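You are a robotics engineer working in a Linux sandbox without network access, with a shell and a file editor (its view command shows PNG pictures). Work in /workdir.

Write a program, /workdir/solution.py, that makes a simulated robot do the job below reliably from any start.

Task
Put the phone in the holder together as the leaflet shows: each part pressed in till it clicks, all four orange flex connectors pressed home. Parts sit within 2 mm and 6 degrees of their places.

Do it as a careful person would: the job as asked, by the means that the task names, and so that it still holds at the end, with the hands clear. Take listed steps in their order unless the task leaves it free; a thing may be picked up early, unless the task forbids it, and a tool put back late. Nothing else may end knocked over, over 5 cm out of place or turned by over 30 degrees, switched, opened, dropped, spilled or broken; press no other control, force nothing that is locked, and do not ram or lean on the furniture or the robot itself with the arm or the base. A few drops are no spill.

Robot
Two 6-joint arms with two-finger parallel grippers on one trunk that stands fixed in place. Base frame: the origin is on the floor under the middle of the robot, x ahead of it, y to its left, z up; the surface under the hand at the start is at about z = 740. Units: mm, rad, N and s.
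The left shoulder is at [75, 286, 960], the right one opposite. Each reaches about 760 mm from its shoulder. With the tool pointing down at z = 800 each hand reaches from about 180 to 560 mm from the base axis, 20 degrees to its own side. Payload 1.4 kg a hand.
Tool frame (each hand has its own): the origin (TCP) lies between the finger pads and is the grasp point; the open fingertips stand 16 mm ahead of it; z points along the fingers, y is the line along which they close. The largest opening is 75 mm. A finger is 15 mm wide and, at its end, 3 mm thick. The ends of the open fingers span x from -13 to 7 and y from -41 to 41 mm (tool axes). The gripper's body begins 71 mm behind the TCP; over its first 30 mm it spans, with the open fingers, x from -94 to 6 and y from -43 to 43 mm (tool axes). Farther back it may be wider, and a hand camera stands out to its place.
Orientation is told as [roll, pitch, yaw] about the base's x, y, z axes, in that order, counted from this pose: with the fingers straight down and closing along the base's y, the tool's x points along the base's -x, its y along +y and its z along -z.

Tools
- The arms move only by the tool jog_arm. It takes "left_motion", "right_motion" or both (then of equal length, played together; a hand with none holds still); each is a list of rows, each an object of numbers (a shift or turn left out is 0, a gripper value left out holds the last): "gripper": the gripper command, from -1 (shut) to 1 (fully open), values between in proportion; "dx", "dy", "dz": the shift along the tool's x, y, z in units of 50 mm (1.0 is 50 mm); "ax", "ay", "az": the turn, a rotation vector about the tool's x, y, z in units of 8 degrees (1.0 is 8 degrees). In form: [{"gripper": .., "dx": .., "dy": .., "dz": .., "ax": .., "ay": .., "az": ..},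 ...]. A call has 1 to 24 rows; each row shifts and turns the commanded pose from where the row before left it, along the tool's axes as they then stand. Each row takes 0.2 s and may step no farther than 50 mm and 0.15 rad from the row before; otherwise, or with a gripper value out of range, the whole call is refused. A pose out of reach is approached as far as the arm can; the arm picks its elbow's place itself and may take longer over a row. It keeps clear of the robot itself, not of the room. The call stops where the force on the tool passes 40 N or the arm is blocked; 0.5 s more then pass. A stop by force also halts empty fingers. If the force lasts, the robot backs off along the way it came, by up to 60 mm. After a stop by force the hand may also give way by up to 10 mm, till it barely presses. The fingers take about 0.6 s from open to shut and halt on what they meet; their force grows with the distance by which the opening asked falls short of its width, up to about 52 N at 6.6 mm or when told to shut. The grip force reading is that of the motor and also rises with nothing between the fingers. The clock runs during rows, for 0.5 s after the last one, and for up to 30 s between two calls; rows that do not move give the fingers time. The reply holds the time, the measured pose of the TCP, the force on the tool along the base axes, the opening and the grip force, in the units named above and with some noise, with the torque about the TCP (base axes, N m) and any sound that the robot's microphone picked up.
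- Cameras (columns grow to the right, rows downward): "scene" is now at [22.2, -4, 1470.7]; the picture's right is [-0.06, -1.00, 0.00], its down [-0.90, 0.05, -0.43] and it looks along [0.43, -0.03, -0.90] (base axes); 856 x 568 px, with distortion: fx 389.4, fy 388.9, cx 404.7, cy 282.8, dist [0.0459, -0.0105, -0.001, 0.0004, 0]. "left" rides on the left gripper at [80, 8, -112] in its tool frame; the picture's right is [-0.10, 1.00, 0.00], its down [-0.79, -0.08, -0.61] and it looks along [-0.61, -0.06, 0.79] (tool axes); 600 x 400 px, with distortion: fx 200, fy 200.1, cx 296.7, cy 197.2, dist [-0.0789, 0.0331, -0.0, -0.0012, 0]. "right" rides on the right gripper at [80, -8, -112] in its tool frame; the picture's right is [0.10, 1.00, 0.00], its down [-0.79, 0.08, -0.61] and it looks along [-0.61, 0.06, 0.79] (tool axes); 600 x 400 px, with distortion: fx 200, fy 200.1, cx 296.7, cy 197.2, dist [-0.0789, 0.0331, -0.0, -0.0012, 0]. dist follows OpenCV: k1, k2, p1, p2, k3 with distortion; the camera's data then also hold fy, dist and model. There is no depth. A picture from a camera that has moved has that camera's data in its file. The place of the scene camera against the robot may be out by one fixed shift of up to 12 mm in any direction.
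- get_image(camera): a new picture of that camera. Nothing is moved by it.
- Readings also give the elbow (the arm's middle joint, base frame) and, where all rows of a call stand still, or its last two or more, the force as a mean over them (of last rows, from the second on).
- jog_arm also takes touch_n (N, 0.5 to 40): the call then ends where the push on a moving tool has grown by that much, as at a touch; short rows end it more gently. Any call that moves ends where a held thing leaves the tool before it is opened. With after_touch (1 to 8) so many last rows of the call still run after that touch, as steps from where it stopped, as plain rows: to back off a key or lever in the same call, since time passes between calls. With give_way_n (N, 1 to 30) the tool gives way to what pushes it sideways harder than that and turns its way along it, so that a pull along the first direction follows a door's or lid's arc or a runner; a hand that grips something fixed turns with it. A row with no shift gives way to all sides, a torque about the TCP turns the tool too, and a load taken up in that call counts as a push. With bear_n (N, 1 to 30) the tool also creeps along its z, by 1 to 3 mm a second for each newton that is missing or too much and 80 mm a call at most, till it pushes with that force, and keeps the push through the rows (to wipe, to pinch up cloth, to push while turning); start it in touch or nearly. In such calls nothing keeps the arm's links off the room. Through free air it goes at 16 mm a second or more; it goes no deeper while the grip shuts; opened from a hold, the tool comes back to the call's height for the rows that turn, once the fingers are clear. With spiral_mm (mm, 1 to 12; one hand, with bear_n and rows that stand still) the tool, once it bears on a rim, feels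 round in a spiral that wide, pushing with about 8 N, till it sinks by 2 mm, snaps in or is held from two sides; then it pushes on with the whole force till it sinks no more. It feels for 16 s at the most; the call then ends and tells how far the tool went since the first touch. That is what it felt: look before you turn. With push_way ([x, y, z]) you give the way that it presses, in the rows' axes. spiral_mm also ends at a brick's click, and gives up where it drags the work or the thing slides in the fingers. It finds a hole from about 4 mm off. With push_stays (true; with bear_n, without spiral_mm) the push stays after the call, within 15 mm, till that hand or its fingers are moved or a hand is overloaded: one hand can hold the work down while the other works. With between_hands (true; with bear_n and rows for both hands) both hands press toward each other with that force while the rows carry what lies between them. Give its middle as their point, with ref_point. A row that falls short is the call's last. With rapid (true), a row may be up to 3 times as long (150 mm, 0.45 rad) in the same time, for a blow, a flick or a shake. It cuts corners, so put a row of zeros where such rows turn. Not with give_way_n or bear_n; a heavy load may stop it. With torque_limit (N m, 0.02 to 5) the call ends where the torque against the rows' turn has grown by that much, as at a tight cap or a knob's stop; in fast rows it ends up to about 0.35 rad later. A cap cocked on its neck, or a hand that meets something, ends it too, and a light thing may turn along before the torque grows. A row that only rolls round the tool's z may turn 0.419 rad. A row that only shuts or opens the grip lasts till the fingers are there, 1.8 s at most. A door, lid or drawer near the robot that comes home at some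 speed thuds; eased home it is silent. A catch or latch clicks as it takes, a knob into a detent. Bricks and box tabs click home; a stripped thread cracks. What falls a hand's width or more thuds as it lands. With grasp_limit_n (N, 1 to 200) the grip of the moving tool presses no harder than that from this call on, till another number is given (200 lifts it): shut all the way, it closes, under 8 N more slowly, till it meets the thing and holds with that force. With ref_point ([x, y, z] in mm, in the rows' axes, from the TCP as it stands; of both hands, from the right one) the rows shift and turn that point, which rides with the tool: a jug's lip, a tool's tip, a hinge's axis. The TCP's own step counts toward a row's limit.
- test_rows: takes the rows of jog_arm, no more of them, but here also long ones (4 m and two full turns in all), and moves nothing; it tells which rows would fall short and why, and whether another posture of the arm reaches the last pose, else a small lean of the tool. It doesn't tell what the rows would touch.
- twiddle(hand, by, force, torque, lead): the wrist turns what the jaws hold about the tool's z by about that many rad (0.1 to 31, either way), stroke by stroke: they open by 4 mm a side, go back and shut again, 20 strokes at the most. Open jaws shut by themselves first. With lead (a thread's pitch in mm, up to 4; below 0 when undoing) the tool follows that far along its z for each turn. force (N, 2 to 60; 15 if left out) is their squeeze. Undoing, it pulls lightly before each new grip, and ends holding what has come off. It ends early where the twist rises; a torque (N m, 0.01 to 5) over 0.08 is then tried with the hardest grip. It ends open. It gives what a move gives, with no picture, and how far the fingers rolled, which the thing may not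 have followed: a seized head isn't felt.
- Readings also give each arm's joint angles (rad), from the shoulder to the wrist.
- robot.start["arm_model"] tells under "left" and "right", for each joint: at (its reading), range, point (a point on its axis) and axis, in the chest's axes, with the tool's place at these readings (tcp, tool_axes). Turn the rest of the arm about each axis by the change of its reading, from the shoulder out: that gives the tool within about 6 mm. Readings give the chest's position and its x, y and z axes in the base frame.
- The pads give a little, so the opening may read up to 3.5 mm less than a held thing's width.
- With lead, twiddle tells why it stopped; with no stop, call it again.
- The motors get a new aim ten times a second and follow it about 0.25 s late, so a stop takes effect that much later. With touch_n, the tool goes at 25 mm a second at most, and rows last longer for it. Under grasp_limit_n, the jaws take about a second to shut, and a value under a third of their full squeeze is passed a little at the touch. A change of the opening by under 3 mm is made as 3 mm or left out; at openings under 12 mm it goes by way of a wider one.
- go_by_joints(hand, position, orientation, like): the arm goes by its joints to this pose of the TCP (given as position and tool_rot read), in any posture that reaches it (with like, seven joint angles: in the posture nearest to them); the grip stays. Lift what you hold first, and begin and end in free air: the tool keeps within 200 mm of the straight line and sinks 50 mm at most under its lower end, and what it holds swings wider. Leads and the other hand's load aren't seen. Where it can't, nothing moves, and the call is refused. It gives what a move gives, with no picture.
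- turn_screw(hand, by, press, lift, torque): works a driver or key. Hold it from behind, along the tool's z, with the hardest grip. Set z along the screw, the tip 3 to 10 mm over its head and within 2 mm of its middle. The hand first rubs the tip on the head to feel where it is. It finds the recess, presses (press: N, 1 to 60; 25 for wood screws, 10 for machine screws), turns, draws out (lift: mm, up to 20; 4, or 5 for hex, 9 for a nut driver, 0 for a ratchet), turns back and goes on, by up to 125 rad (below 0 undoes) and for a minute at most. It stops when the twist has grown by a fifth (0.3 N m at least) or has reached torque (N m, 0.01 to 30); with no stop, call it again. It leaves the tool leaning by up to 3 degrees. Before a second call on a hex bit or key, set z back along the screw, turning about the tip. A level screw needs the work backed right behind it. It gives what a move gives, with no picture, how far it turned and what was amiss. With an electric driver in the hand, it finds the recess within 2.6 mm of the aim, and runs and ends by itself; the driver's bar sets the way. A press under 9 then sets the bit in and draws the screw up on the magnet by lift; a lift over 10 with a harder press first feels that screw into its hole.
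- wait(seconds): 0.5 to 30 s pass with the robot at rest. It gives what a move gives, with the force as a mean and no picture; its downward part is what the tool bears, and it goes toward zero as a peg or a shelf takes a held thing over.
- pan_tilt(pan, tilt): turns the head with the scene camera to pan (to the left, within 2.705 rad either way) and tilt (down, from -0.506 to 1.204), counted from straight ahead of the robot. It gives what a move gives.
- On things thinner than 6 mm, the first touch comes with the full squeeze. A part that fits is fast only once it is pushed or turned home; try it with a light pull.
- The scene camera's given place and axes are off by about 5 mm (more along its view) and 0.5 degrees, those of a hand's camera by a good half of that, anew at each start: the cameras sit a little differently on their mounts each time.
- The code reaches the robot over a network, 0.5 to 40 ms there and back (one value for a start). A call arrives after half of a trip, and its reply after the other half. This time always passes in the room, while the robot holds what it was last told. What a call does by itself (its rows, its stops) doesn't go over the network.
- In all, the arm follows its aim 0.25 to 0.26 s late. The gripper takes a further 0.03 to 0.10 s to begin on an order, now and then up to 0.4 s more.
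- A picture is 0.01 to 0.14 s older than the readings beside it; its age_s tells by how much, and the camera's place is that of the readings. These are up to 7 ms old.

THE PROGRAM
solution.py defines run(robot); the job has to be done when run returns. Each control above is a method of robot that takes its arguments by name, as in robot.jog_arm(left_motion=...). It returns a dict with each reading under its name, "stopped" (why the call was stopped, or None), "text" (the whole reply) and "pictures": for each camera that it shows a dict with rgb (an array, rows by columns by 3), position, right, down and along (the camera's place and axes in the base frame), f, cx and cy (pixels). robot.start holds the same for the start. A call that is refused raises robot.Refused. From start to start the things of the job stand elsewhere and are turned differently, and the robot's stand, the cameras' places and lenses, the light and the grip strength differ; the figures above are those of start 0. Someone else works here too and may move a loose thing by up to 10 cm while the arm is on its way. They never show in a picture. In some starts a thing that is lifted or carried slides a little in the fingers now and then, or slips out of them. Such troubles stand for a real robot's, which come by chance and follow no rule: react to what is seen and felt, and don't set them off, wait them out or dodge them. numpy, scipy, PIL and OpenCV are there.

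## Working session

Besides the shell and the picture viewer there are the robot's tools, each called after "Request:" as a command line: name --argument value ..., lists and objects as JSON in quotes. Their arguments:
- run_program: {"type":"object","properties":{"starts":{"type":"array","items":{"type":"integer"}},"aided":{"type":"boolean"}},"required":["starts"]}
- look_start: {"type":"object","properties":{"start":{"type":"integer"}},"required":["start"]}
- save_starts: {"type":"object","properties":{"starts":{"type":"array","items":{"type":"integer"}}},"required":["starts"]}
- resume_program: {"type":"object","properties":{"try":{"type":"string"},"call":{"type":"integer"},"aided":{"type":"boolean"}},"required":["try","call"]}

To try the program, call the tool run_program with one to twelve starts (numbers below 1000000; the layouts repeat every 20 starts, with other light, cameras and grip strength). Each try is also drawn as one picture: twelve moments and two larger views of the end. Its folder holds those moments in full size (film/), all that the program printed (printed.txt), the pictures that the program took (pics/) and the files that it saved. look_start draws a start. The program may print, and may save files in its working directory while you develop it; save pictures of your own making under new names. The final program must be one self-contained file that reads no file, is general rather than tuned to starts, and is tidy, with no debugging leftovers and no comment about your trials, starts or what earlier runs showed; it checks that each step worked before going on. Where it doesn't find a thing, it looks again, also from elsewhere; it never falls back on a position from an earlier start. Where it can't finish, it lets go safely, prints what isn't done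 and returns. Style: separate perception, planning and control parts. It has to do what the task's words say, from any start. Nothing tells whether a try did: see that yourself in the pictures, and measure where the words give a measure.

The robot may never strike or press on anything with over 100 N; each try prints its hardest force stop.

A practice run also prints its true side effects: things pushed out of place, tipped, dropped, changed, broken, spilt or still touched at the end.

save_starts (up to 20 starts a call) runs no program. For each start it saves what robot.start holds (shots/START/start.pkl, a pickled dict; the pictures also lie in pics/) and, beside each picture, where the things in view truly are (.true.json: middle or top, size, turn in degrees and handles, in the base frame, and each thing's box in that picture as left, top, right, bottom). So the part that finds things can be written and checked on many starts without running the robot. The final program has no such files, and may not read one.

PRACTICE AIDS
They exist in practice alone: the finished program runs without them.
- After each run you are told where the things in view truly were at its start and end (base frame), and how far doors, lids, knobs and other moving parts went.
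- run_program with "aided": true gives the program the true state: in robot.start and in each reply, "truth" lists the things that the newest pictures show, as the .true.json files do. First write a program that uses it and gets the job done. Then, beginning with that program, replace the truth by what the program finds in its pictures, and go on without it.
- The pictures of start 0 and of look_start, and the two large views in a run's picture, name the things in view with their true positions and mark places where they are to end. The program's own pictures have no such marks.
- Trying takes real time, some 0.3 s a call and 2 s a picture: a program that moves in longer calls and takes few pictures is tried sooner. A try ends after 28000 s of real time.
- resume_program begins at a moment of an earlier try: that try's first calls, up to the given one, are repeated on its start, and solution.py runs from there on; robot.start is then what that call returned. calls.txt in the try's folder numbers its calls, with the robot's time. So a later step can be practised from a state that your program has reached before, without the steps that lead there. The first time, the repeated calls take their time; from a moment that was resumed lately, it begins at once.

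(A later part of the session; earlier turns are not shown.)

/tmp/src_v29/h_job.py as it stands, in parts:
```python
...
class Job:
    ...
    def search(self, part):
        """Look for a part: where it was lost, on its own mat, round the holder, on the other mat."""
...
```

Request:
run_program --starts '[600,602,603,605,606,607,609,610,612,613,614,617]' --aided true

```text
start 600: the program ran to its end; ended at 577 s after 376 calls; force stops 0; side effects: none; picture: runs/050_start600/film.png
truly, at the start (base frame, mm): earpiece middle [257.0, 204.0, 745.0], turned -101.0 degrees; light sensor middle [261.0, 275.0, 752.0], turned -85.0 degrees; logic board middle [421.0, 174.0, 751.0], turned -96.0 degrees; copper shield middle [356.0, 181.0, 744.0], turned -82.0 degrees; tin shield middle [291.0, 254.0, 744.0], turned -88.0 degrees; main camera middle [327.0, 268.0, 745.0], turned -74.0 degrees; wide-angle camera middle [364.0, 225.0, 752.0], turned -95.0 degrees; port board middle [264.0, -165.0, 752.0], turned -79.0 degrees; brass shield middle [316.0, -283.0, 744.0], turned -73.0 degrees; vibration motor middle [264.0, -287.0, 752.0], turned -90.0 degrees; loudspeaker middle [355.0, -206.0, 745.0], turned -116.0 degrees; earphone jack middle [279.0, -236.0, 745.0], turned -69.0 degrees; pouch battery middle [418.0, -183.0, 752.0], turned -87.0 degrees; camera cover middle [423.0, 274.0, 750.0], turned -91.0 degrees; speaker cover middle [418.0, -287.0, 750.0], turned -94.0 degrees; display connector middle [381.0, 28.0, 765.0], turned to 120.0 degrees (shut 0.0, open 125.0)
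truly, at the end (base frame, mm): selfie camera middle [316.0, 163.0, 752.0], turned -94.0 degrees; earpiece middle [258.0, 203.0, 745.0], turned -100.0 degrees; light sensor middle [261.0, 275.0, 752.0], turned -85.0 degrees; logic board middle [421.0, 174.0, 751.0], turned -96.0 degrees; copper shield middle [356.0, 181.0, 744.0], turned -82.0 degrees; tin shield middle [292.0, 252.0, 744.0], turned -83.0 degrees; main camera middle [327.0, 268.0, 745.0], turned -74.0 degrees; wide-angle camera middle [364.0, 225.0, 752.0], turned -95.0 degrees; port board middle [264.0, -165.0, 752.0], turned -79.0 degrees; brass shield middle [316.0, -283.0, 744.0], turned -73.0 degrees; vibration motor middle [264.0, -287.0, 752.0], turned -90.0 degrees; loudspeaker middle [355.0, -206.0, 745.0], turned -116.0 degrees; earphone jack middle [279.0, -236.0, 745.0], turned -69.0 degrees; pouch battery middle [418.0, -183.0, 752.0], turned -87.0 degrees; camera cover middle [423.0, 274.0, 750.0], turned -91.0 degrees; speaker cover middle [418.0, -287.0, 750.0], turned -94.0 degrees
truly, parts that move: display connector turns from 0 (shut) to 125 (open) degrees: 120 at the start, 120 to 120 on the way, 120 at the end; port connector turns from 0 (shut) to 125 (open) degrees: 120 at the start, 120 to 120 on the way, 120 at the end
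577 c376 p26 FINAL unseen ['light', 'selfi', 'earpi', 'logic', 'tin s', 'coppe', 'wide-', 'main ', 'port ', 'brass', 'vibra', 'earph', 'louds', 'pouch', 'speak'
done 0 0 clock 577 calls 376 pics 27 real 874 cpu 73

start 602: the program ran to its end; ended at 545 s after 348 calls; force stops 0; side effects: none; picture: runs/050_start602/film.png
truly, at the start (base frame, mm): earpiece middle [318.0, 277.0, 745.0], turned -111.0 degrees; light sensor middle [261.0, 275.0, 752.0], turned -85.0 degrees; logic board middle [421.0, 174.0, 751.0], turned -96.0 degrees; copper shield middle [351.0, 162.0, 744.0], turned -63.0 degrees; tin shield middle [317.0, 233.0, 749.0], turned -117.0 degrees; main camera middle [350.0, 272.0, 745.0], turned -61.0 degrees; wide-angle camera middle [364.0, 225.0, 752.0], turned -95.0 degrees; port board middle [266.0, -189.0, 745.0], turned -86.0 degrees; brass shield middle [303.0, -275.0, 744.0], turned -105.0 degrees; vibration motor middle [264.0, -287.0, 752.0], turned -90.0 degrees; loudspeaker middle [355.0, -215.0, 745.0], turned -102.0 degrees; earphone jack middle [351.0, -271.0, 745.0], turned -86.0 degrees; pouch battery middle [413.0, -186.0, 752.0], turned -87.0 degrees; camera cover middle [414.0, 278.0, 750.0], turned -86.0 degrees; speaker cover middle [422.0, -283.0, 750.0], turned -92.0 degrees; phone frame middle [376.0, 0.0, 757.0], turned -90.0 degrees
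truly, at the end (base frame, mm): earpiece middle [313.0, 280.0, 745.0], turned -102.0 degrees; light sensor middle [261.0, 275.0, 752.0], turned -85.0 degrees; logic board middle [421.0, 174.0, 751.0], turned -96.0 degrees; copper shield middle [351.0, 162.0, 744.0], turned -63.0 degrees; tin shield middle [317.0, 233.0, 749.0], turned -117.0 degrees; main camera middle [350.0, 272.0, 745.0], turned -61.0 degrees; wide-angle camera middle [364.0, 225.0, 752.0], turned -95.0 degrees; port board middle [266.0, -189.0, 745.0], turned -86.0 degrees; brass shield middle [303.0, -275.0, 744.0], turned -105.0 degrees; vibration motor middle [265.0, -288.0, 752.0], turned -90.0 degrees; loudspeaker middle [355.0, -215.0, 745.0], turned -102.0 degrees; earphone jack middle [351.0, -271.0, 745.0], turned -86.0 degrees; pouch battery middle [413.0, -186.0, 752.0], turned -87.0 degrees; camera cover middle [414.0, 278.0, 750.0], turned -86.0 degrees; speaker cover middle [422.0, -283.0, 750.0], turned -92.0 degrees; round cell middle [258.0, -530.0, 752.0], turned -90.0 degrees
truly, parts that move: port connector turns from 0 (shut) to 125 (open) degrees: 120 at the start, 120 to 120 on the way, 120 at the end; pouch battery connector turns from 0 (shut) to 125 (open) degrees: 95 at the start, 95 to 95 on the way, 95 at the end
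100 c45 p13 TROUBLE no way was found to grip the selfie camera and bring it to its seat
104 c47 p13 TROUBLE no way was found to grip the selfie camera and bring it to its seat
106 c49 p13 TROUBLE no way was found to grip the selfie camera and bring it to its seat
108 c51 p13 TROUBLE no way was found to grip the selfie camera and bring it to its seat
110 c53 p13 TROUBLE no way was found to grip the selfie camera and bring it to its seat
112 c55 p13 TROUBLE no way was found to grip the selfie camera and bring it to its seat
114 c57 p13 TROUBLE no way was found to grip the selfie camera and bring it to its seat
116 c59 p13 TROUBLE no way was found to grip the selfie camera and bring it to its seat
118 c61 p13 TROUBLE no way was found to grip the selfie camera and bring it to its seat
120 c63 p13 TROUBLE no way was found to grip the selfie camera and bring it to its seat
122 c65 p13 TROUBLE no way was found to grip the selfie camera and bring it to its seat
124 c67 p13 TROUBLE no way was found to grip the selfie camera and bring it to its seat
126 c69 p13 TROUBLE no way was found to grip the selfie camera and bring it to its seat
128 c71 p13 TROUBLE no way was found to grip the selfie camera and bring it to its seat
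130 c73 p13 TROUBLE no way was found to grip the selfie camera and bring it to its seat
132 c75 p13 TROUBLE no way was found to grip the selfie camera and bring it to its seat
133 c77 p13 TROUBLE no way was found to grip the selfie camera and bring it to its seat
135 c79 p13 TROUBLE no way was found to grip the selfie camera and bring it to its seat
137 c81 p13 TROUBLE no way was found to grip the selfie camera and bring it to its seat
139 c83 p13 TROUBLE no way was found to grip the selfie camera and bring it to its seat
141 c85 p13 TROUBLE no way was found to grip the selfie camera and bring it to its seat
143 c87 p13 TROUBLE no way was found to grip the selfie camera and bring it to its seat
145 c89 p13 TROUBLE no way was found to grip the selfie camera and bring it to its seat
160 c98 p14 TROUBLE 
545 c348 p25 FINAL unseen ['light', 'selfi', 'earpi', 'logic', 'tin s', 'coppe', 'wide-', 'main ', 'port ', 'brass', 'vibra', 'earph', 'louds', 'pouch', 'speak'
done 0 0 clock 545 calls 348 pics 26 real 879 cpu 119

start 603: the program ran to its end; ended at 643 s after 412 calls; force stops 0; side effects: none; picture: runs/050_start603/film.png
truly, at the start (base frame, mm): selfie camera middle [261.0, 255.0, 752.0], turned -82.0 degrees; earpiece middle [259.0, 287.0, 745.0], turned -76.0 degrees; light sensor middle [261.0, 375.0, 752.0], turned -85.0 degrees; logic board middle [417.0, 270.0, 751.0], turned -99.0 degrees; copper shield middle [308.0, 276.0, 744.0], turned -71.0 degrees; tin shield middle [311.0, 376.0, 744.0], turned -83.0 degrees; main camera middle [447.0, 322.0, 745.0], turned -83.0 degrees; wide-angle camera middle [364.0, 325.0, 752.0], turned -95.0 degrees; port board middle [270.0, -64.0, 752.0], turned -84.0 degrees; brass shield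 middle [310.0, -93.0, 744.0], turned -119.0 degrees; vibration motor middle [264.0, -187.0, 752.0], turned -90.0 degrees; loudspeaker middle [356.0, -104.0, 745.0], turned -92.0 degrees; earphone jack middle [266.0, -114.0, 745.0], turned -79.0 degrees; pouch battery middle [418.0, -83.0, 752.0], turned -87.0 degrees; camera cover middle [420.0, 375.0, 750.0], turned -84.0 degrees; speaker cover middle [331.0, -188.0, 744.0], turned -95.0 degrees
truly, at the end (base frame, mm): logic board middle [417.0, 270.0, 751.0], turned -99.0 degrees; copper shield middle [308.0, 276.0, 744.0], turned -71.0 degrees; tin shield middle [311.0, 375.0, 744.0], turned -82.0 degrees; main camera middle [447.0, 322.0, 745.0], turned -83.0 degrees; port board middle [270.0, -64.0, 752.0], turned -84.0 degrees; brass shield middle [310.0, -93.0, 744.0], turned -119.0 degrees; vibration motor middle [270.0, -188.0, 748.0], turned -89.0 degrees; loudspeaker middle [356.0, -104.0, 745.0], turned -92.0 degrees; earphone jack middle [266.0, -114.0, 745.0], turned -79.0 degrees; pouch battery middle [418.0, -83.0, 752.0], turned -87.0 degrees; camera cover middle [420.0, 375.0, 750.0], turned -84.0 degrees; speaker cover middle [331.0, -188.0, 744.0], turned -95.0 degrees; round cell middle [258.0, -430.0, 752.0], turned -90.0 degrees; round cell middle [307.0, -430.0, 752.0], turned 90.0 degrees; round cell middle [357.0, -430.0, 752.0], turned -90.0 degrees; round cell middle [258.0, -530.0, 752.0], turned 90.0 degrees
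truly, parts that move: display connector turns from 0 (shut) to 125 (open) degrees: 120 at the start, 120 to 120 on the way, 120 at the end; fingerprint connector turns from 0 (shut) to 125 (open) degrees: 120 at the start, 120 to 120 on the way, 120 at the end; port connector turns from 0 (shut) to 125 (open) degrees: 120 at the start, 120 to 120 on the way, 120 at the end; pouch battery connector turns from 0 (shut) to 125 (open) degrees: 95 at the start, 95 to 95 on the way, 95 at the end
107 c50 p13 TROUBLE 
417 c276 p21 TROUBLE 
592 c387 p28 >> stopped in row 1 (right hand): the held thing left the tool; the commanded pose is now the measured one
592 c387 p28 TROUBLE the right arm stopped: stopped in row 1 (right hand): the held thing left the tool; the commanded pose is now the measured one
595 c390 p29 GONE vibration motor T[2.6 -1.9 -3.4] y1 t90/0
595 c390 p29 TROUBLE the vibration motor is no longer where it was
611 c399 p32 search vibration motor ['vibra'] [-108.1 -213 3] False T[2.1 -75 3.5] y1 t90/0
633 c404 p33 TROUBLE 
643 c412 p33 FINAL unseen ['light', 'selfi', 'earpi', 'logic', 'tin s', 'coppe', 'wide-', 'main ', 'port ', 'brass', 'vibra', 'earph', 'louds', 'pouch', 'speak'
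done 0 0 clock 643 calls 412 pics 34 real 914 cpu 96

start 605: the program ran to its end; ended at 520 s after 294 calls; force stops 0; side effects: none; picture: runs/050_start605/film.png
truly, at the start (base frame, mm): earpiece middle [351.0, 382.0, 745.0], turned -110.0 degrees; light sensor middle [311.0, 375.0, 752.0], turned -85.0 degrees; logic board middle [466.0, 265.0, 751.0], turned -95.0 degrees; copper shield middle [339.0, 285.0, 744.0], turned -101.0 degrees; tin shield middle [403.0, 258.0, 744.0], turned -82.0 degrees; main camera middle [397.0, 356.0, 745.0], turned -78.0 degrees; port board middle [313.0, -93.0, 745.0], turned -82.0 degrees; brass shield middle [372.0, -174.0, 744.0], turned -81.0 degrees; vibration motor middle [314.0, -187.0, 752.0], turned -90.0 degrees; loudspeaker middle [406.0, -87.0, 745.0], turned -106.0 degrees; earphone jack middle [358.0, -123.0, 745.0], turned -81.0 degrees; pouch battery middle [469.0, -89.0, 752.0], turned -92.0 degrees; camera cover middle [483.0, 371.0, 750.0], turned -83.0 degrees; speaker cover middle [468.0, -187.0, 750.0], turned -94.0 degrees; phone frame middle [426.0, 100.0, 757.0], turned -90.0 degrees; round cell middle [308.0, -430.0, 752.0], turned -90.0 degrees
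truly, at the end (base frame, mm): selfie camera middle [313.0, 255.0, 752.0], turned -81.0 degrees; earpiece middle [353.0, 381.0, 745.0], turned -112.0 degrees; light sensor middle [311.0, 375.0, 752.0], turned -85.0 degrees; logic board middle [466.0, 265.0, 751.0], turned -95.0 degrees; copper shield middle [339.0, 285.0, 744.0], turned -101.0 degrees; tin shield middle [406.0, 255.0, 744.0], turned -80.0 degrees; main camera middle [397.0, 356.0, 745.0], turned -78.0 degrees; port board middle [313.0, -93.0, 745.0], turned -82.0 degrees; brass shield middle [372.0, -174.0, 744.0], turned -81.0 degrees; vibration motor middle [327.0, -188.0, 745.0], turned -100.0 degrees; loudspeaker middle [406.0, -87.0, 745.0], turned -106.0 degrees; pouch battery middle [469.0, -89.0, 752.0], turned -92.0 degrees; camera cover middle [483.0, 371.0, 750.0], turned -83.0 degrees; speaker cover middle [468.0, -187.0, 750.0], turned -94.0 degrees; round cell middle [308.0, -430.0, 752.0], turned -90.0 degrees; round cell middle [357.0, -430.0, 752.0], turned 90.0 degrees
truly, parts that move: display connector turns from 0 (shut) to 125 (open) degrees: 120 at the start, 120 to 120 on the way, 120 at the end; fingerprint connector turns from 0 (shut) to 125 (open) degrees: 120 at the start, 120 to 120 on the way, 120 at the end; port connector turns from 0 (shut) to 125 (open) degrees: 120 at the start, 120 to 120 on the way, 120 at the end; pouch battery connector turns from 0 (shut) to 125 (open) degrees: 95 at the start, 95 to 95 on the way, 95 at the end
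95 c42 p13 GONE selfie camera T[-83.7 -99.2 3] y11 t0/0
335 c195 p18 TROUBLE 
512 c286 p24 TROUBLE 
520 c294 p24 FINAL unseen ['light', 'selfi', 'earpi', 'logic', 'tin s', 'coppe', 'wide-', 'main ', 'port ', 'brass', 'vibra', 'earph', 'louds', 'pouch', 'speak'
done 0 0 clock 520 calls 294 pics 25 real 765 cpu 87

start 606: the program ran to its end; ended at 605 s after 377 calls; force stops 0; side effects: none; picture: runs/050_start606/film.png
truly, at the start (base frame, mm): earpiece middle [264.0, 396.0, 745.0], turned -96.0 degrees; light sensor middle [261.0, 425.0, 752.0], turned -85.0 degrees; logic board middle [421.0, 320.0, 751.0], turned -94.0 degrees; copper shield middle [312.0, 304.0, 751.0], turned -83.0 degrees; tin shield middle [331.0, 423.0, 744.0], turned -83.0 degrees; main camera middle [355.0, 318.0, 745.0], turned -89.0 degrees; wide-angle camera middle [364.0, 375.0, 752.0], turned -95.0 degrees; port board middle [264.0, -13.0, 752.0], turned -85.0 degrees; brass shield middle [306.0, -59.0, 744.0], turned -95.0 degrees; vibration motor middle [264.0, -137.0, 752.0], turned -90.0 degrees; loudspeaker middle [360.0, -50.0, 745.0], turned -104.0 degrees; earphone jack middle [346.0, -134.0, 745.0], turned -82.0 degrees; pouch battery middle [418.0, -33.0, 752.0], turned -87.0 degrees; camera cover middle [434.0, 425.0, 750.0], turned -90.0 degrees; speaker cover middle [418.0, -137.0, 750.0], turned -94.0 degrees; phone frame middle [376.0, 150.0, 757.0], turned -90.0 degrees
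truly, at the end (base frame, mm): earpiece middle [287.0, 336.0, 745.0], turned -97.0 degrees; logic board middle [421.0, 320.0, 751.0], turned -94.0 degrees; copper shield middle [312.0, 304.0, 751.0], turned -83.0 degrees; tin shield middle [336.0, 411.0, 744.0], turned -80.0 degrees; main camera middle [355.0, 318.0, 745.0], turned -89.0 degrees; wide-angle camera middle [364.0, 375.0, 752.0], turned -95.0 degrees; port board middle [264.0, -13.0, 752.0], turned -85.0 degrees; brass shield middle [306.0, -59.0, 744.0], turned -95.0 degrees; vibration motor middle [266.0, -138.0, 752.0], turned -109.0 degrees; loudspeaker middle [360.0, -50.0, 745.0], turned -104.0 degrees; earphone jack middle [346.0, -134.0, 745.0], turned -82.0 degrees; pouch battery middle [418.0, -33.0, 752.0], turned -87.0 degrees; camera cover middle [434.0, 425.0, 750.0], turned -90.0 degrees; speaker cover middle [418.0, -137.0, 750.0], turned -94.0 degrees; round cell middle [258.0, -380.0, 752.0], turned -90.0 degrees; round cell middle [307.0, -380.0, 752.0], turned 90.0 degrees
truly, parts that move: fingerprint connector turns from 0 (shut) to 125 (open) degrees: 120 at the start, 120 to 120 on the way, 120 at the end; port connector turns from 0 (shut) to 125 (open) degrees: 120 at the start, 120 to 120 on the way, 120 at the end; pouch battery connector turns from 0 (shut) to 125 (open) degrees: 95 at the start, 95 to 95 on the way, 95 at the end
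137 c75 p15 GONE selfie camera T[-9.3 -1 -6.5] y-4 t180/0
137 c75 p15 TROUBLE no way was found to grip the selfie camera and bring it to its seat
141 c77 p15 TROUBLE no way was found to grip the selfie camera and bring it to its seat
144 c79 p15 TROUBLE no way was found to grip the selfie camera and bring it to its seat
147 c81 p15 TROUBLE no way was found to grip the selfie camera and bring it to its seat
150 c83 p15 TROUBLE no way was found to grip the selfie camera and bring it to its seat
153 c85 p15 TROUBLE no way was found to grip the selfie camera and bring it to its seat
156 c87 p15 TROUBLE no way was found to grip the selfie camera and bring it to its seat
159 c89 p15 TROUBLE no way was found to grip the selfie camera and bring it to its seat
162 c91 p15 TROUBLE no way was found to grip the selfie camera and bring it to its seat
310 c198 p19 TROUBLE 
323 c206 p20 GONE earpiece T[23.6 -57.3 0.5] y-3 t0/0
605 c377 p28 FINAL unseen ['light', 'selfi', 'earpi', 'logic', 'tin s', 'coppe', 'wide-', 'main ', 'port ', 'brass', 'vibra', 'earph', 'louds', 'pouch', 'speak'
done 0 0 clock 605 calls 377 pics 29 real 902 cpu 87

start 607: the program ran to its end; ended at 642 s after 326 calls; force stops 0; side effects: none; picture: runs/050_start607/film.png
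truly, at the start (base frame, mm): earpiece middle [307.0, 243.0, 745.0], turned -98.0 degrees; light sensor middle [311.0, 325.0, 752.0], turned -85.0 degrees; logic board middle [472.0, 219.0, 751.0], turned -85.0 degrees; copper shield middle [411.0, 217.0, 744.0], turned -77.0 degrees; tin shield middle [314.0, 294.0, 744.0], turned -75.0 degrees; main camera middle [359.0, 322.0, 745.0], turned -97.0 degrees; port board middle [327.0, -114.0, 750.0], turned -84.0 degrees; brass shield middle [370.0, -100.0, 744.0], turned -94.0 degrees; vibration motor middle [314.0, -237.0, 752.0], turned -90.0 degrees; loudspeaker middle [406.0, -135.0, 745.0], turned -99.0 degrees; pouch battery middle [468.0, -133.0, 752.0], turned -87.0 degrees; camera cover middle [473.0, 323.0, 750.0], turned -91.0 degrees; speaker cover middle [468.0, -237.0, 750.0], turned -94.0 degrees; phone frame middle [426.0, 50.0, 757.0], turned -90.0 degrees; phone leaflet middle [701.0, 147.0, 873.0], turned -96.0 degrees
truly, at the end (base frame, mm): light sensor middle [311.0, 325.0, 752.0], turned -85.0 degrees; logic board middle [472.0, 219.0, 751.0], turned -85.0 degrees; copper shield middle [411.0, 217.0, 744.0], turned -77.0 degrees; tin shield middle [317.0, 290.0, 744.0], turned -74.0 degrees; main camera middle [359.0, 322.0, 745.0], turned -97.0 degrees; port board middle [327.0, -114.0, 750.0], turned -84.0 degrees; brass shield middle [370.0, -100.0, 744.0], turned -94.0 degrees; vibration motor middle [327.0, -238.0, 745.0], turned -101.0 degrees; loudspeaker middle [406.0, -135.0, 745.0], turned -99.0 degrees; earphone jack middle [384.0, -225.0, 745.0], turned -94.0 degrees; pouch battery middle [468.0, -133.0, 752.0], turned -87.0 degrees; camera cover middle [473.0, 323.0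, 750.0], turned -91.0 degrees; speaker cover middle [468.0, -237.0, 750.0], turned -94.0 degrees; round cell middle [308.0, -480.0, 752.0], turned -90.0 degrees; round cell middle [357.0, -480.0, 752.0], turned 90.0 degrees; round cell middle [407.0, -480.0, 752.0], turned -90.0 degrees
truly, parts that move: pouch battery connector turns from 0 (shut) to 125 (open) degrees: 95 at the start, 95 to 95 on the way, 95 at the end; port connector turns from 0 (shut) to 125 (open) degrees: 120 at the start, 120 to 120 on the way, 120 at the end; fingerprint connector turns from 0 (shut) to 125 (open) degrees: 120 at the start, 120 to 120 on the way, 120 at the end
128 c64 p13 TROUBLE 
365 c203 p18 TROUBLE 
490 c276 p24 GONE vibration motor T[11 -0.6 -6.4] y-11 t180/0
490 c276 p24 TROUBLE the vibration motor is no longer where it was
619 c318 p38 search vibration motor ['vibra'] [-99.5 -287.8 3] False T[0.5 -0.2 0.5] y-11 t180/0
619 c318 p38 TROUBLE no way was found to grip the vibration motor and bring it to its seat
642 c326 p38 FINAL unseen ['light', 'selfi', 'earpi', 'logic', 'tin s', 'coppe', 'wide-', 'main ', 'port ', 'brass', 'vibra', 'earph', 'louds', 'pouch', 'speak'
done 0 0 clock 642 calls 326 pics 39 real 1004 cpu 160

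start 609: the program ran to its end; ended at 584 s after 353 calls; force stops 0; side effects: none; picture: runs/050_start609/film.png
truly, at the start (base frame, mm): earpiece middle [262.0, 188.0, 745.0], turned -115.0 degrees; light sensor middle [261.0, 225.0, 752.0], turned -85.0 degrees; logic board middle [425.0, 122.0, 751.0], turned -93.0 degrees; copper shield middle [364.0, 104.0, 744.0], turned -78.0 degrees; tin shield middle [313.0, 198.0, 744.0], turned -118.0 degrees; main camera middle [342.0, 143.0, 745.0], turned -66.0 degrees; wide-angle camera middle [364.0, 175.0, 752.0], turned -95.0 degrees; port board middle [275.0, -213.0, 751.0], turned -81.0 degrees; brass shield middle [334.0, -331.0, 744.0], turned -117.0 degrees; vibration motor middle [264.0, -337.0, 752.0], turned -90.0 degrees; loudspeaker middle [346.0, -249.0, 745.0], turned -82.0 degrees; earphone jack middle [258.0, -309.0, 745.0], turned -95.0 degrees; pouch battery middle [418.0, -233.0, 752.0], turned -87.0 degrees; camera cover middle [431.0, 229.0, 750.0], turned -90.0 degrees; speaker cover middle [418.0, -337.0, 750.0], turned -94.0 degrees; display connector middle [380.0, -22.0, 765.0], turned to 120.0 degrees (shut 0.0, open 125.0)
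truly, at the end (base frame, mm): earpiece middle [260.0, 190.0, 745.0], turned -107.0 degrees; light sensor middle [261.0, 225.0, 752.0], turned -85.0 degrees; logic board middle [425.0, 122.0, 751.0], turned -93.0 degrees; copper shield middle [364.0, 104.0, 744.0], turned -78.0 degrees; tin shield middle [315.0, 195.0, 744.0], turned -118.0 degrees; main camera middle [342.0, 143.0, 745.0], turned -66.0 degrees; wide-angle camera middle [364.0, 175.0, 752.0], turned -95.0 degrees; port board middle [275.0, -213.0, 751.0], turned -81.0 degrees; brass shield middle [334.0, -331.0, 744.0], turned -117.0 degrees; vibration motor middle [264.0, -337.0, 752.0], turned -86.0 degrees; loudspeaker middle [346.0, -249.0, 745.0], turned -82.0 degrees; earphone jack middle [258.0, -309.0, 745.0], turned -95.0 degrees; pouch battery middle [418.0, -233.0, 752.0], turned -87.0 degrees; camera cover middle [431.0, 229.0, 750.0], turned -90.0 degrees; speaker cover middle [418.0, -337.0, 750.0], turned -94.0 degrees; round cell middle [258.0, -580.0, 752.0], turned -90.0 degrees
truly, parts that move: display connector turns from 0 (shut) to 125 (open) degrees: 120 at the start, 120 to 120 on the way, 120 at the end; pouch battery connector turns from 0 (shut) to 125 (open) degrees: 95 at the start, 95 to 95 on the way, 95 at the end
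148 c84 p14 TROUBLE 
584 c353 p26 FINAL unseen ['light', 'selfi', 'earpi', 'logic', 'tin s', 'coppe', 'wide-', 'main ', 'port ', 'brass', 'vibra', 'earph', 'louds', 'pouch', 'speak'
done 0 0 clock 584 calls 353 pics 27 real 878 cpu 77

start 610: the program ran to its end; ended at 531 s after 335 calls; force stops 0; side effects: none; picture: runs/050_start610/film.png
truly, at the start (base frame, mm): earpiece middle [400.0, 191.0, 745.0], turned -81.0 degrees; logic board middle [522.0, 168.0, 751.0], turned -96.0 degrees; copper shield middle [457.0, 177.0, 744.0], turned -59.0 degrees; tin shield middle [393.0, 268.0, 744.0], turned -85.0 degrees; main camera middle [363.0, 185.0, 745.0], turned -58.0 degrees; wide-angle camera middle [464.0, 225.0, 752.0], turned -95.0 degrees; port board middle [369.0, -161.0, 752.0], turned -85.0 degrees; brass shield middle [416.0, -291.0, 744.0], turned -116.0 degrees; vibration motor middle [364.0, -287.0, 752.0], turned -90.0 degrees; loudspeaker middle [451.0, -172.0, 745.0], turned -95.0 degrees; pouch battery middle [514.0, -184.0, 752.0], turned -85.0 degrees; camera cover middle [528.0, 280.0, 750.0], turned -87.0 degrees; speaker cover middle [518.0, -287.0, 750.0], turned -94.0 degrees; phone frame middle [476.0, 0.0, 757.0], turned -90.0 degrees; display connector middle [481.0, 28.0, 765.0], turned to 120.0 degrees (shut 0.0, open 125.0); phone leaflet middle [716.0, -105.0, 873.0], turned -78.0 degrees
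truly, at the end (base frame, mm): selfie camera middle [417.0, 161.0, 752.0], turned -95.0 degrees; earpiece middle [407.0, 189.0, 745.0], turned -80.0 degrees; light sensor middle [361.0, 275.0, 752.0], turned -85.0 degrees; logic board middle [522.0, 168.0, 751.0], turned -96.0 degrees; copper shield middle [457.0, 177.0, 744.0], turned -59.0 degrees; tin shield middle [395.0, 268.0, 744.0], turned -84.0 degrees; main camera middle [363.0, 185.0, 745.0], turned -58.0 degrees; wide-angle camera middle [464.0, 225.0, 752.0], turned -95.0 degrees; port board middle [369.0, -161.0, 752.0], turned -85.0 degrees; brass shield middle [416.0, -291.0, 744.0], turned -116.0 degrees; loudspeaker middle [451.0, -172.0, 745.0], turned -95.0 degrees; pouch battery middle [514.0, -184.0, 752.0], turned -85.0 degrees; camera cover middle [528.0, 280.0, 750.0], turned -87.0 degrees; speaker cover middle [518.0, -287.0, 750.0], turned -94.0 degrees; round cell middle [358.0, -530.0, 752.0], turned -90.0 degrees; round cell middle [407.0, -530.0, 752.0], turned 90.0 degrees
truly, parts that move: display connector turns from 0 (shut) to 125 (open) degrees: 120 at the start, 120 to 120 on the way, 120 at the end; fingerprint connector turns from 0 (shut) to 125 (open) degrees: 120 at the start, 120 to 120 on the way, 120 at the end; pouch battery connector turns from 0 (shut) to 125 (open) degrees: 95 at the start, 95 to 95 on the way, 95 at the end
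391 c258 p20 GONE earpiece T[5 -1.1 0.5] y-0 t0/0
531 c335 p25 FINAL unseen ['light', 'selfi', 'earpi', 'logic', 'tin s', 'coppe', 'wide-', 'main ', 'port ', 'brass', 'vibra', 'earph', 'louds', 'pouch', 'speak'
done 0 0 clock 531 calls 335 pics 26 real 920 cpu 107

start 612: the program ran to its end; ended at 554 s after 324 calls; force stops 0; side effects: none; picture: runs/050_start612/film.png
truly, at the start (base frame, mm): selfie camera middle [261.0, 255.0, 752.0], turned -82.0 degrees; earpiece middle [261.0, 342.0, 745.0], turned -116.0 degrees; light sensor middle [314.0, 388.0, 752.0], turned -81.0 degrees; logic board middle [421.0, 270.0, 751.0], turned -94.0 degrees; copper shield middle [363.0, 270.0, 744.0], turned -75.0 degrees; tin shield middle [290.0, 360.0, 744.0], turned -87.0 degrees; main camera middle [409.0, 318.0, 745.0], turned -87.0 degrees; wide-angle camera middle [364.0, 325.0, 752.0], turned -95.0 degrees; port board middle [268.0, -60.0, 752.0], turned -81.0 degrees; brass shield middle [269.0, -148.0, 744.0], turned -114.0 degrees; vibration motor middle [264.0, -187.0, 752.0], turned -90.0 degrees; loudspeaker middle [333.0, -65.0, 748.0], turned -91.0 degrees; earphone jack middle [345.0, -129.0, 745.0], turned -67.0 degrees; pouch battery middle [418.0, -83.0, 752.0], turned -87.0 degrees; camera cover middle [432.0, 378.0, 750.0], turned -87.0 degrees; speaker cover middle [418.0, -187.0, 750.0], turned -94.0 degrees
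truly, at the end (base frame, mm): earpiece middle [267.0, 339.0, 745.0], turned -113.0 degrees; logic board middle [421.0, 270.0, 751.0], turned -94.0 degrees; copper shield middle [363.0, 270.0, 744.0], turned -75.0 degrees; tin shield middle [290.0, 357.0, 744.0], turned -87.0 degrees; main camera middle [409.0, 318.0, 745.0], turned -87.0 degrees; wide-angle camera middle [364.0, 325.0, 752.0], turned -95.0 degrees; port board middle [268.0, -60.0, 752.0], turned -81.0 degrees; brass shield middle [269.0, -148.0, 744.0], turned -114.0 degrees; vibration motor middle [264.0, -187.0, 752.0], turned -82.0 degrees; loudspeaker middle [333.0, -65.0, 748.0], turned -91.0 degrees; earphone jack middle [345.0, -129.0, 745.0], turned -67.0 degrees; pouch battery middle [418.0, -83.0, 752.0], turned -87.0 degrees; camera cover middle [432.0, 378.0, 750.0], turned -87.0 degrees; speaker cover middle [418.0, -187.0, 750.0], turned -94.0 degrees; round cell middle [258.0, -430.0, 752.0], turned -90.0 degrees; round cell middle [307.0, -430.0, 752.0], turned 90.0 degrees
truly, parts that move: display connector turns from 0 (shut) to 125 (open) degrees: 120 at the start, 120 to 120 on the way, 120 at the end; fingerprint connector turns from 0 (shut) to 125 (open) degrees: 120 at the start, 120 to 120 on the way, 120 at the end; port connector turns from 0 (shut) to 125 (open) degrees: 120 at the start, 120 to 120 on the way, 120 at the end; pouch battery connector turns from 0 (shut) to 125 (open) degrees: 95 at the start, 95 to 95 on the way, 95 at the end
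110 c52 p13 TROUBLE 
554 c324 p27 FINAL unseen ['light', 'selfi', 'earpi', 'logic', 'tin s', 'coppe', 'wide-', 'main ', 'port ', 'brass', 'vibra', 'earph', 'louds', 'pouch', 'speak'
done 0 0 clock 554 calls 324 pics 28 real 883 cpu 103

start 613: the program ran to its end; ended at 583 s after 386 calls; force stops 0; side effects: none; picture: runs/050_start613/film.png
truly, at the start (base frame, mm): earpiece middle [416.0, 305.0, 745.0], turned -81.0 degrees; light sensor middle [361.0, 325.0, 752.0], turned -85.0 degrees; logic board middle [521.0, 220.0, 751.0], turned -94.0 degrees; copper shield middle [434.0, 237.0, 744.0], turned -92.0 degrees; tin shield middle [359.0, 294.0, 744.0], turned -104.0 degrees; main camera middle [464.0, 310.0, 745.0], turned -88.0 degrees; port board middle [381.0, -111.0, 749.0], turned -89.0 degrees; brass shield middle [423.0, -158.0, 744.0], turned -75.0 degrees; vibration motor middle [364.0, -237.0, 752.0], turned -90.0 degrees; loudspeaker middle [437.0, -113.0, 745.0], turned -103.0 degrees; earphone jack middle [395.0, -162.0, 745.0], turned -98.0 degrees; pouch battery middle [518.0, -133.0, 752.0], turned -87.0 degrees; camera cover middle [528.0, 330.0, 750.0], turned -87.0 degrees; speaker cover middle [518.0, -237.0, 750.0], turned -94.0 degrees; phone frame middle [476.0, 50.0, 757.0], turned -90.0 degrees
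truly, at the end (base frame, mm): selfie camera middle [370.0, 206.0, 745.0], turned -82.0 degrees; earpiece middle [421.0, 304.0, 745.0], turned -77.0 degrees; light sensor middle [361.0, 325.0, 752.0], turned -85.0 degrees; logic board middle [521.0, 220.0, 751.0], turned -94.0 degrees; copper shield middle [434.0, 237.0, 744.0], turned -92.0 degrees; tin shield middle [358.0, 286.0, 744.0], turned -101.0 degrees; main camera middle [464.0, 310.0, 745.0], turned -88.0 degrees; port board middle [381.0, -111.0, 749.0], turned -89.0 degrees; brass shield middle [423.0, -158.0, 744.0], turned -75.0 degrees; loudspeaker middle [437.0, -113.0, 745.0], turned -103.0 degrees; earphone jack middle [395.0, -162.0, 745.0], turned -98.0 degrees; pouch battery middle [518.0, -133.0, 752.0], turned -87.0 degrees; camera cover middle [528.0, 330.0, 750.0], turned -87.0 degrees; speaker cover middle [518.0, -237.0, 750.0], turned -94.0 degrees; round cell middle [358.0, -480.0, 752.0], turned -90.0 degrees; round cell middle [407.0, -480.0, 752.0], turned 90.0 degrees
truly, parts that move: display connector turns from 0 (shut) to 125 (open) degrees: 120 at the start, 120 to 120 on the way, 120 at the end; fingerprint connector turns from 0 (shut) to 125 (open) degrees: 120 at the start, 120 to 120 on the way, 120 at the end; port connector turns from 0 (shut) to 125 (open) degrees: 120 at the start, 120 to 120 on the way, 120 at the end; pouch battery connector turns from 0 (shut) to 125 (open) degrees: 95 at the start, 95 to 95 on the way, 95 at the end
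119 c60 p13 TROUBLE 
575 c378 p27 TROUBLE 
583 c386 p27 FINAL unseen ['light', 'selfi', 'earpi', 'logic', 'tin s', 'coppe', 'wide-', 'main ', 'port ', 'brass', 'vibra', 'earph', 'louds', 'pouch', 'speak'
done 0 0 clock 583 calls 386 pics 28 real 789 cpu 82

start 614: the program ran to its end; ended at 608 s after 379 calls; force stops 0; side effects: none; picture: runs/050_start614/film.png
truly, at the start (base frame, mm): earpiece middle [416.0, 381.0, 745.0], turned -88.0 degrees; light sensor middle [311.0, 375.0, 752.0], turned -85.0 degrees; logic board middle [471.0, 270.0, 751.0], turned -94.0 degrees; copper shield middle [358.0, 277.0, 744.0], turned -90.0 degrees; tin shield middle [471.0, 323.0, 744.0], turned -123.0 degrees; main camera middle [338.0, 401.0, 745.0], turned -82.0 degrees; wide-angle camera middle [414.0, 325.0, 752.0], turned -95.0 degrees; port board middle [314.0, -60.0, 752.0], turned -81.0 degrees; brass shield middle [405.0, -186.0, 744.0], turned -105.0 degrees; vibration motor middle [314.0, -187.0, 752.0], turned -90.0 degrees; loudspeaker middle [409.0, -86.0, 745.0], turned -105.0 degrees; earphone jack middle [350.0, -90.0, 745.0], turned -67.0 degrees; pouch battery middle [468.0, -83.0, 752.0], turned -87.0 degrees; camera cover middle [478.0, 380.0, 750.0], turned -87.0 degrees; speaker cover middle [471.0, -182.0, 750.0], turned -89.0 degrees; display connector middle [431.0, 128.0, 765.0], turned to 120.0 degrees (shut 0.0, open 125.0)
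truly, at the end (base frame, mm): earpiece middle [417.0, 379.0, 745.0], turned -87.0 degrees; logic board middle [471.0, 270.0, 751.0], turned -94.0 degrees; copper shield middle [358.0, 277.0, 744.0], turned -90.0 degrees; tin shield middle [473.0, 322.0, 744.0], turned -122.0 degrees; main camera middle [338.0, 401.0, 745.0], turned -82.0 degrees; wide-angle camera middle [414.0, 325.0, 752.0], turned -95.0 degrees; port board middle [314.0, -60.0, 752.0], turned -81.0 degrees; brass shield middle [405.0, -186.0, 744.0], turned -105.0 degrees; vibration motor middle [314.0, -182.0, 748.0], turned 1.0 degrees; loudspeaker middle [409.0, -86.0, 745.0], turned -105.0 degrees; earphone jack middle [350.0, -90.0, 745.0], turned -67.0 degrees; pouch battery middle [468.0, -83.0, 752.0], turned -87.0 degrees; camera cover middle [478.0, 380.0, 750.0], turned -87.0 degrees; speaker cover middle [471.0, -182.0, 750.0], turned -89.0 degrees; round cell middle [308.0, -430.0, 752.0], turned -90.0 degrees; round cell middle [357.0, -430.0, 752.0], turned 90.0 degrees
truly, parts that move: display connector turns from 0 (shut) to 125 (open) degrees: 120 at the start, 120 to 120 on the way, 120 at the end; fingerprint connector turns from 0 (shut) to 125 (open) degrees: 120 at the start, 120 to 120 on the way, 120 at the end; port connector turns from 0 (shut) to 125 (open) degrees: 120 at the start, 120 to 120 on the way, 120 at the end; pouch battery connector turns from 0 (shut) to 125 (open) degrees: 95 at the start, 95 to 95 on the way, 95 at the end
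143 c77 p14 TROUBLE 
608 c379 p26 FINAL unseen ['light', 'selfi', 'earpi', 'logic', 'tin s', 'coppe', 'wide-', 'main ', 'port ', 'brass', 'vibra', 'earph', 'louds', 'pouch', 'speak'
done 0 0 clock 608 calls 379 pics 27 real 845 cpu 87

start 617: the program ran to its end; ended at 589 s after 364 calls; force stops 0; side effects: none; picture: runs/050_start617/film.png
truly, at the start (base frame, mm): earpiece middle [356.0, 197.0, 745.0], turned -87.0 degrees; light sensor middle [311.0, 325.0, 752.0], turned -85.0 degrees; logic board middle [473.0, 219.0, 751.0], turned -102.0 degrees; copper shield middle [413.0, 213.0, 744.0], turned -79.0 degrees; tin shield middle [330.0, 246.0, 744.0], turned -79.0 degrees; main camera middle [395.0, 336.0, 745.0], turned -89.0 degrees; wide-angle camera middle [414.0, 275.0, 752.0], turned -95.0 degrees; port board middle [314.0, -113.0, 752.0], turned -85.0 degrees; brass shield middle [395.0, -244.0, 744.0], turned -110.0 degrees; vibration motor middle [314.0, -237.0, 752.0], turned -90.0 degrees; loudspeaker middle [408.0, -105.0, 745.0], turned -91.0 degrees; earphone jack middle [389.0, -171.0, 745.0], turned -63.0 degrees; pouch battery middle [468.0, -133.0, 752.0], turned -87.0 degrees; camera cover middle [478.0, 330.0, 750.0], turned -87.0 degrees; speaker cover middle [468.0, -237.0, 750.0], turned -94.0 degrees; display connector middle [431.0, 78.0, 765.0], turned to 120.0 degrees (shut 0.0, open 125.0)
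truly, at the end (base frame, mm): selfie camera middle [313.0, 197.0, 745.0], turned 99.0 degrees; earpiece middle [357.0, 195.0, 745.0], turned -87.0 degrees; light sensor middle [311.0, 325.0, 752.0], turned -85.0 degrees; logic board middle [473.0, 219.0, 751.0], turned -102.0 degrees; copper shield middle [413.0, 213.0, 744.0], turned -79.0 degrees; tin shield middle [340.0, 306.0, 744.0], turned -83.0 degrees; main camera middle [395.0, 336.0, 745.0], turned -89.0 degrees; wide-angle camera middle [414.0, 275.0, 752.0], turned -95.0 degrees; port board middle [314.0, -113.0, 752.0], turned -85.0 degrees; brass shield middle [395.0, -244.0, 744.0], turned -110.0 degrees; loudspeaker middle [408.0, -105.0, 745.0], turned -91.0 degrees; pouch battery middle [468.0, -133.0, 752.0], turned -87.0 degrees; camera cover middle [478.0, 330.0, 750.0], turned -87.0 degrees; speaker cover middle [468.0, -237.0, 750.0], turned -94.0 degrees; round cell middle [308.0, -480.0, 752.0], turned -90.0 degrees; round cell middle [357.0, -480.0, 752.0], turned 90.0 degrees
truly, parts that move: display connector turns from 0 (shut) to 125 (open) degrees: 120 at the start, 120 to 120 on the way, 120 at the end; fingerprint connector turns from 0 (shut) to 125 (open) degrees: 120 at the start, 120 to 120 on the way, 120 at the end; port connector turns from 0 (shut) to 125 (open) degrees: 120 at the start, 120 to 120 on the way, 120 at the end; pouch battery connector turns from 0 (shut) to 125 (open) degrees: 95 at the start, 95 to 95 on the way, 95 at the end
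171 c95 p14 TROUBLE 
181 c102 p15 GONE tin shield T[10.2 61.1 0] y-2 t0/0
580 c356 p26 TROUBLE 
589 c364 p26 FINAL unseen ['light', 'selfi', 'earpi', 'logic', 'tin s', 'coppe', 'wide-', 'main ', 'port ', 'brass', 'vibra', 'earph', 'louds', 'pouch', 'speak'
done 0 0 clock 589 calls 364 pics 27 real 868 cpu 78
```

```bash
cd /workdir && cat > dev/t20.py <<'EOF'
import glob,re,collections,sys
import numpy as np
B=collections.defaultdict(list); redo=[]
for f in sorted(glob.glob(f'runs/{sys.argv[1]}_*/notes.txt')):
    for l in open(f):
        m=re.search(r'EXP (\S+) +(\d) before (\S+) mid (\S+) after (\S+) dz (\S+) give (\S+) f (\S+) lean (\S+) h \[(.*)\] redo (.*)',l)
        if m:
            n,k,b,mid,a,dz,g,fo,lean,h,r=m.groups()
            if float(b)<8 and float(b)>=0: B[n,k].append((float(a),float(dz),float(g),float(fo),float(lean),*map(float,h.split()),float(mid)))
            if r.strip()!='None': redo.append((n,k,a,g,fo,r.strip()))
for key in sorted(B):
    v=np.array(B[key]); print(key,len(v),'mean tilt %.1f'%np.minimum(v[:,0],30).mean(),'>8:',(v[:,0]>8).sum(),'>20:',(v[:,0]>20).sum(),'>60',(v[:,0]>60).sum(),'dz %.2f give %.2f f %.1f'%tuple(v[:,1:4].mean(0)),'hz %.2f'%v[:,7].mean())
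for n in sorted({k[0] for k in B}):
    v=np.array([x for k in B if k[0]==n for x in B[k]]); t=np.minimum(v[:,0],30)
    print(n,'corr |hx| %.2f |hy| %.2f hz %.2f |lean| %.2f'%tuple(np.corrcoef(t,x)[0,1] for x in (abs(v[:,5]),abs(v[:,6]),v[:,7],abs(v[:,4]))))
for r in redo: print(r)
EOF
python dev/t20.py 050
```

```text
('earp', '0') 67 mean tilt 1.9 >8: 3 >20: 0 >60 0 dz 0.49 give 0.68 f 15.7 hz -0.20
('earp', '1') 68 mean tilt 1.7 >8: 3 >20: 0 >60 0 dz 0.53 give 0.66 f 15.2 hz -0.20
('earp', '2') 66 mean tilt 1.3 >8: 2 >20: 0 >60 0 dz 0.47 give 0.60 f 15.1 hz -0.58
('self', '0') 21 mean tilt 1.2 >8: 1 >20: 1 >60 0 dz 0.43 give 0.48 f 16.2 hz -0.07
('self', '1') 21 mean tilt 2.5 >8: 2 >20: 1 >60 0 dz 0.29 give -0.03 f 15.1 hz -0.36
('self', '2') 21 mean tilt 2.7 >8: 2 >20: 1 >60 1 dz 0.43 give 0.49 f 16.1 hz -0.52
('tin', '0') 97 mean tilt 3.3 >8: 12 >20: 1 >60 0 dz 1.05 give 0.82 f 14.6 hz 0.14
('tin', '1') 97 mean tilt 3.1 >8: 11 >20: 0 >60 0 dz 0.95 give 0.83 f 15.2 hz 0.10
('tin', '2') 97 mean tilt 3.1 >8: 12 >20: 1 >60 1 dz 0.95 give 0.96 f 14.9 hz -0.09
('vibr', '0') 36 mean tilt 6.2 >8: 9 >20: 2 >60 0 dz 0.67 give 0.98 f 24.5 hz -0.25
('vibr', '1') 37 mean tilt 4.2 >8: 6 >20: 0 >60 0 dz 0.51 give 0.89 f 20.5 hz -0.18
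('vibr', '2') 36 mean tilt 3.8 >8: 6 >20: 0 >60 0 dz 0.39 give 0.95 f 23.2 hz -0.75
earp corr |hx| 0.01 |hy| 0.05 hz -0.02 |lean| 0.06
self corr |hx| -0.06 |hy| 0.29 hz -0.21 |lean| 0.25
tin corr |hx| -0.07 |hy| -0.01 hz 0.09 |lean| -0.04
vibr corr |hx| -0.17 |hy| 0.37 hz 0.08 |lean| 0.20
('earp', '0', '17', '-0.1', '19.4', '(0, 0, 0.8)')
('self', '1', '30', '0.1', '15.7', '(0, 7, 5.5)')
('self', '1', '0', '-8.6', '15.5', '(0, 0, 14.6)')
('earp', '2', '0', '0.1', '10.0', '(0, 1, 5.5)')
('earp', '2', '3', '0.1', '9.6', '(0, 1, 5.5)')
('self', '2', '14', '0.2', '18.7', '(0, 0, 5.5)')
('vibr', '1', '10', '0.2', '34.2', '(0, 4, 9.6)')
('self', '1', '12', '0.1', '14.9', '(0, 1, 5.6)')
('self', '0', '22', '0.1', '16.4', '(90, 90, 4.5)')
```

```bash
cd /workdir && diff -r src /tmp/src_v29 && echo same && cat mk.sh && ./mk.sh && wc solution.py && awk 'length>120' solution.py | head; python -m pyflakes solution.py 2>&1 | head
```

```text
same
#!/bin/bash
cd /workdir; for f in src/a_head.py src/a_model.py src/a_place.py src/[b-z]_*.py "$@"; do cat $f; echo; echo; done > solution.py; python -m py_compile solution.py
  2351  14645 117932 solution.py
python3.13: No module named pyflakes
```

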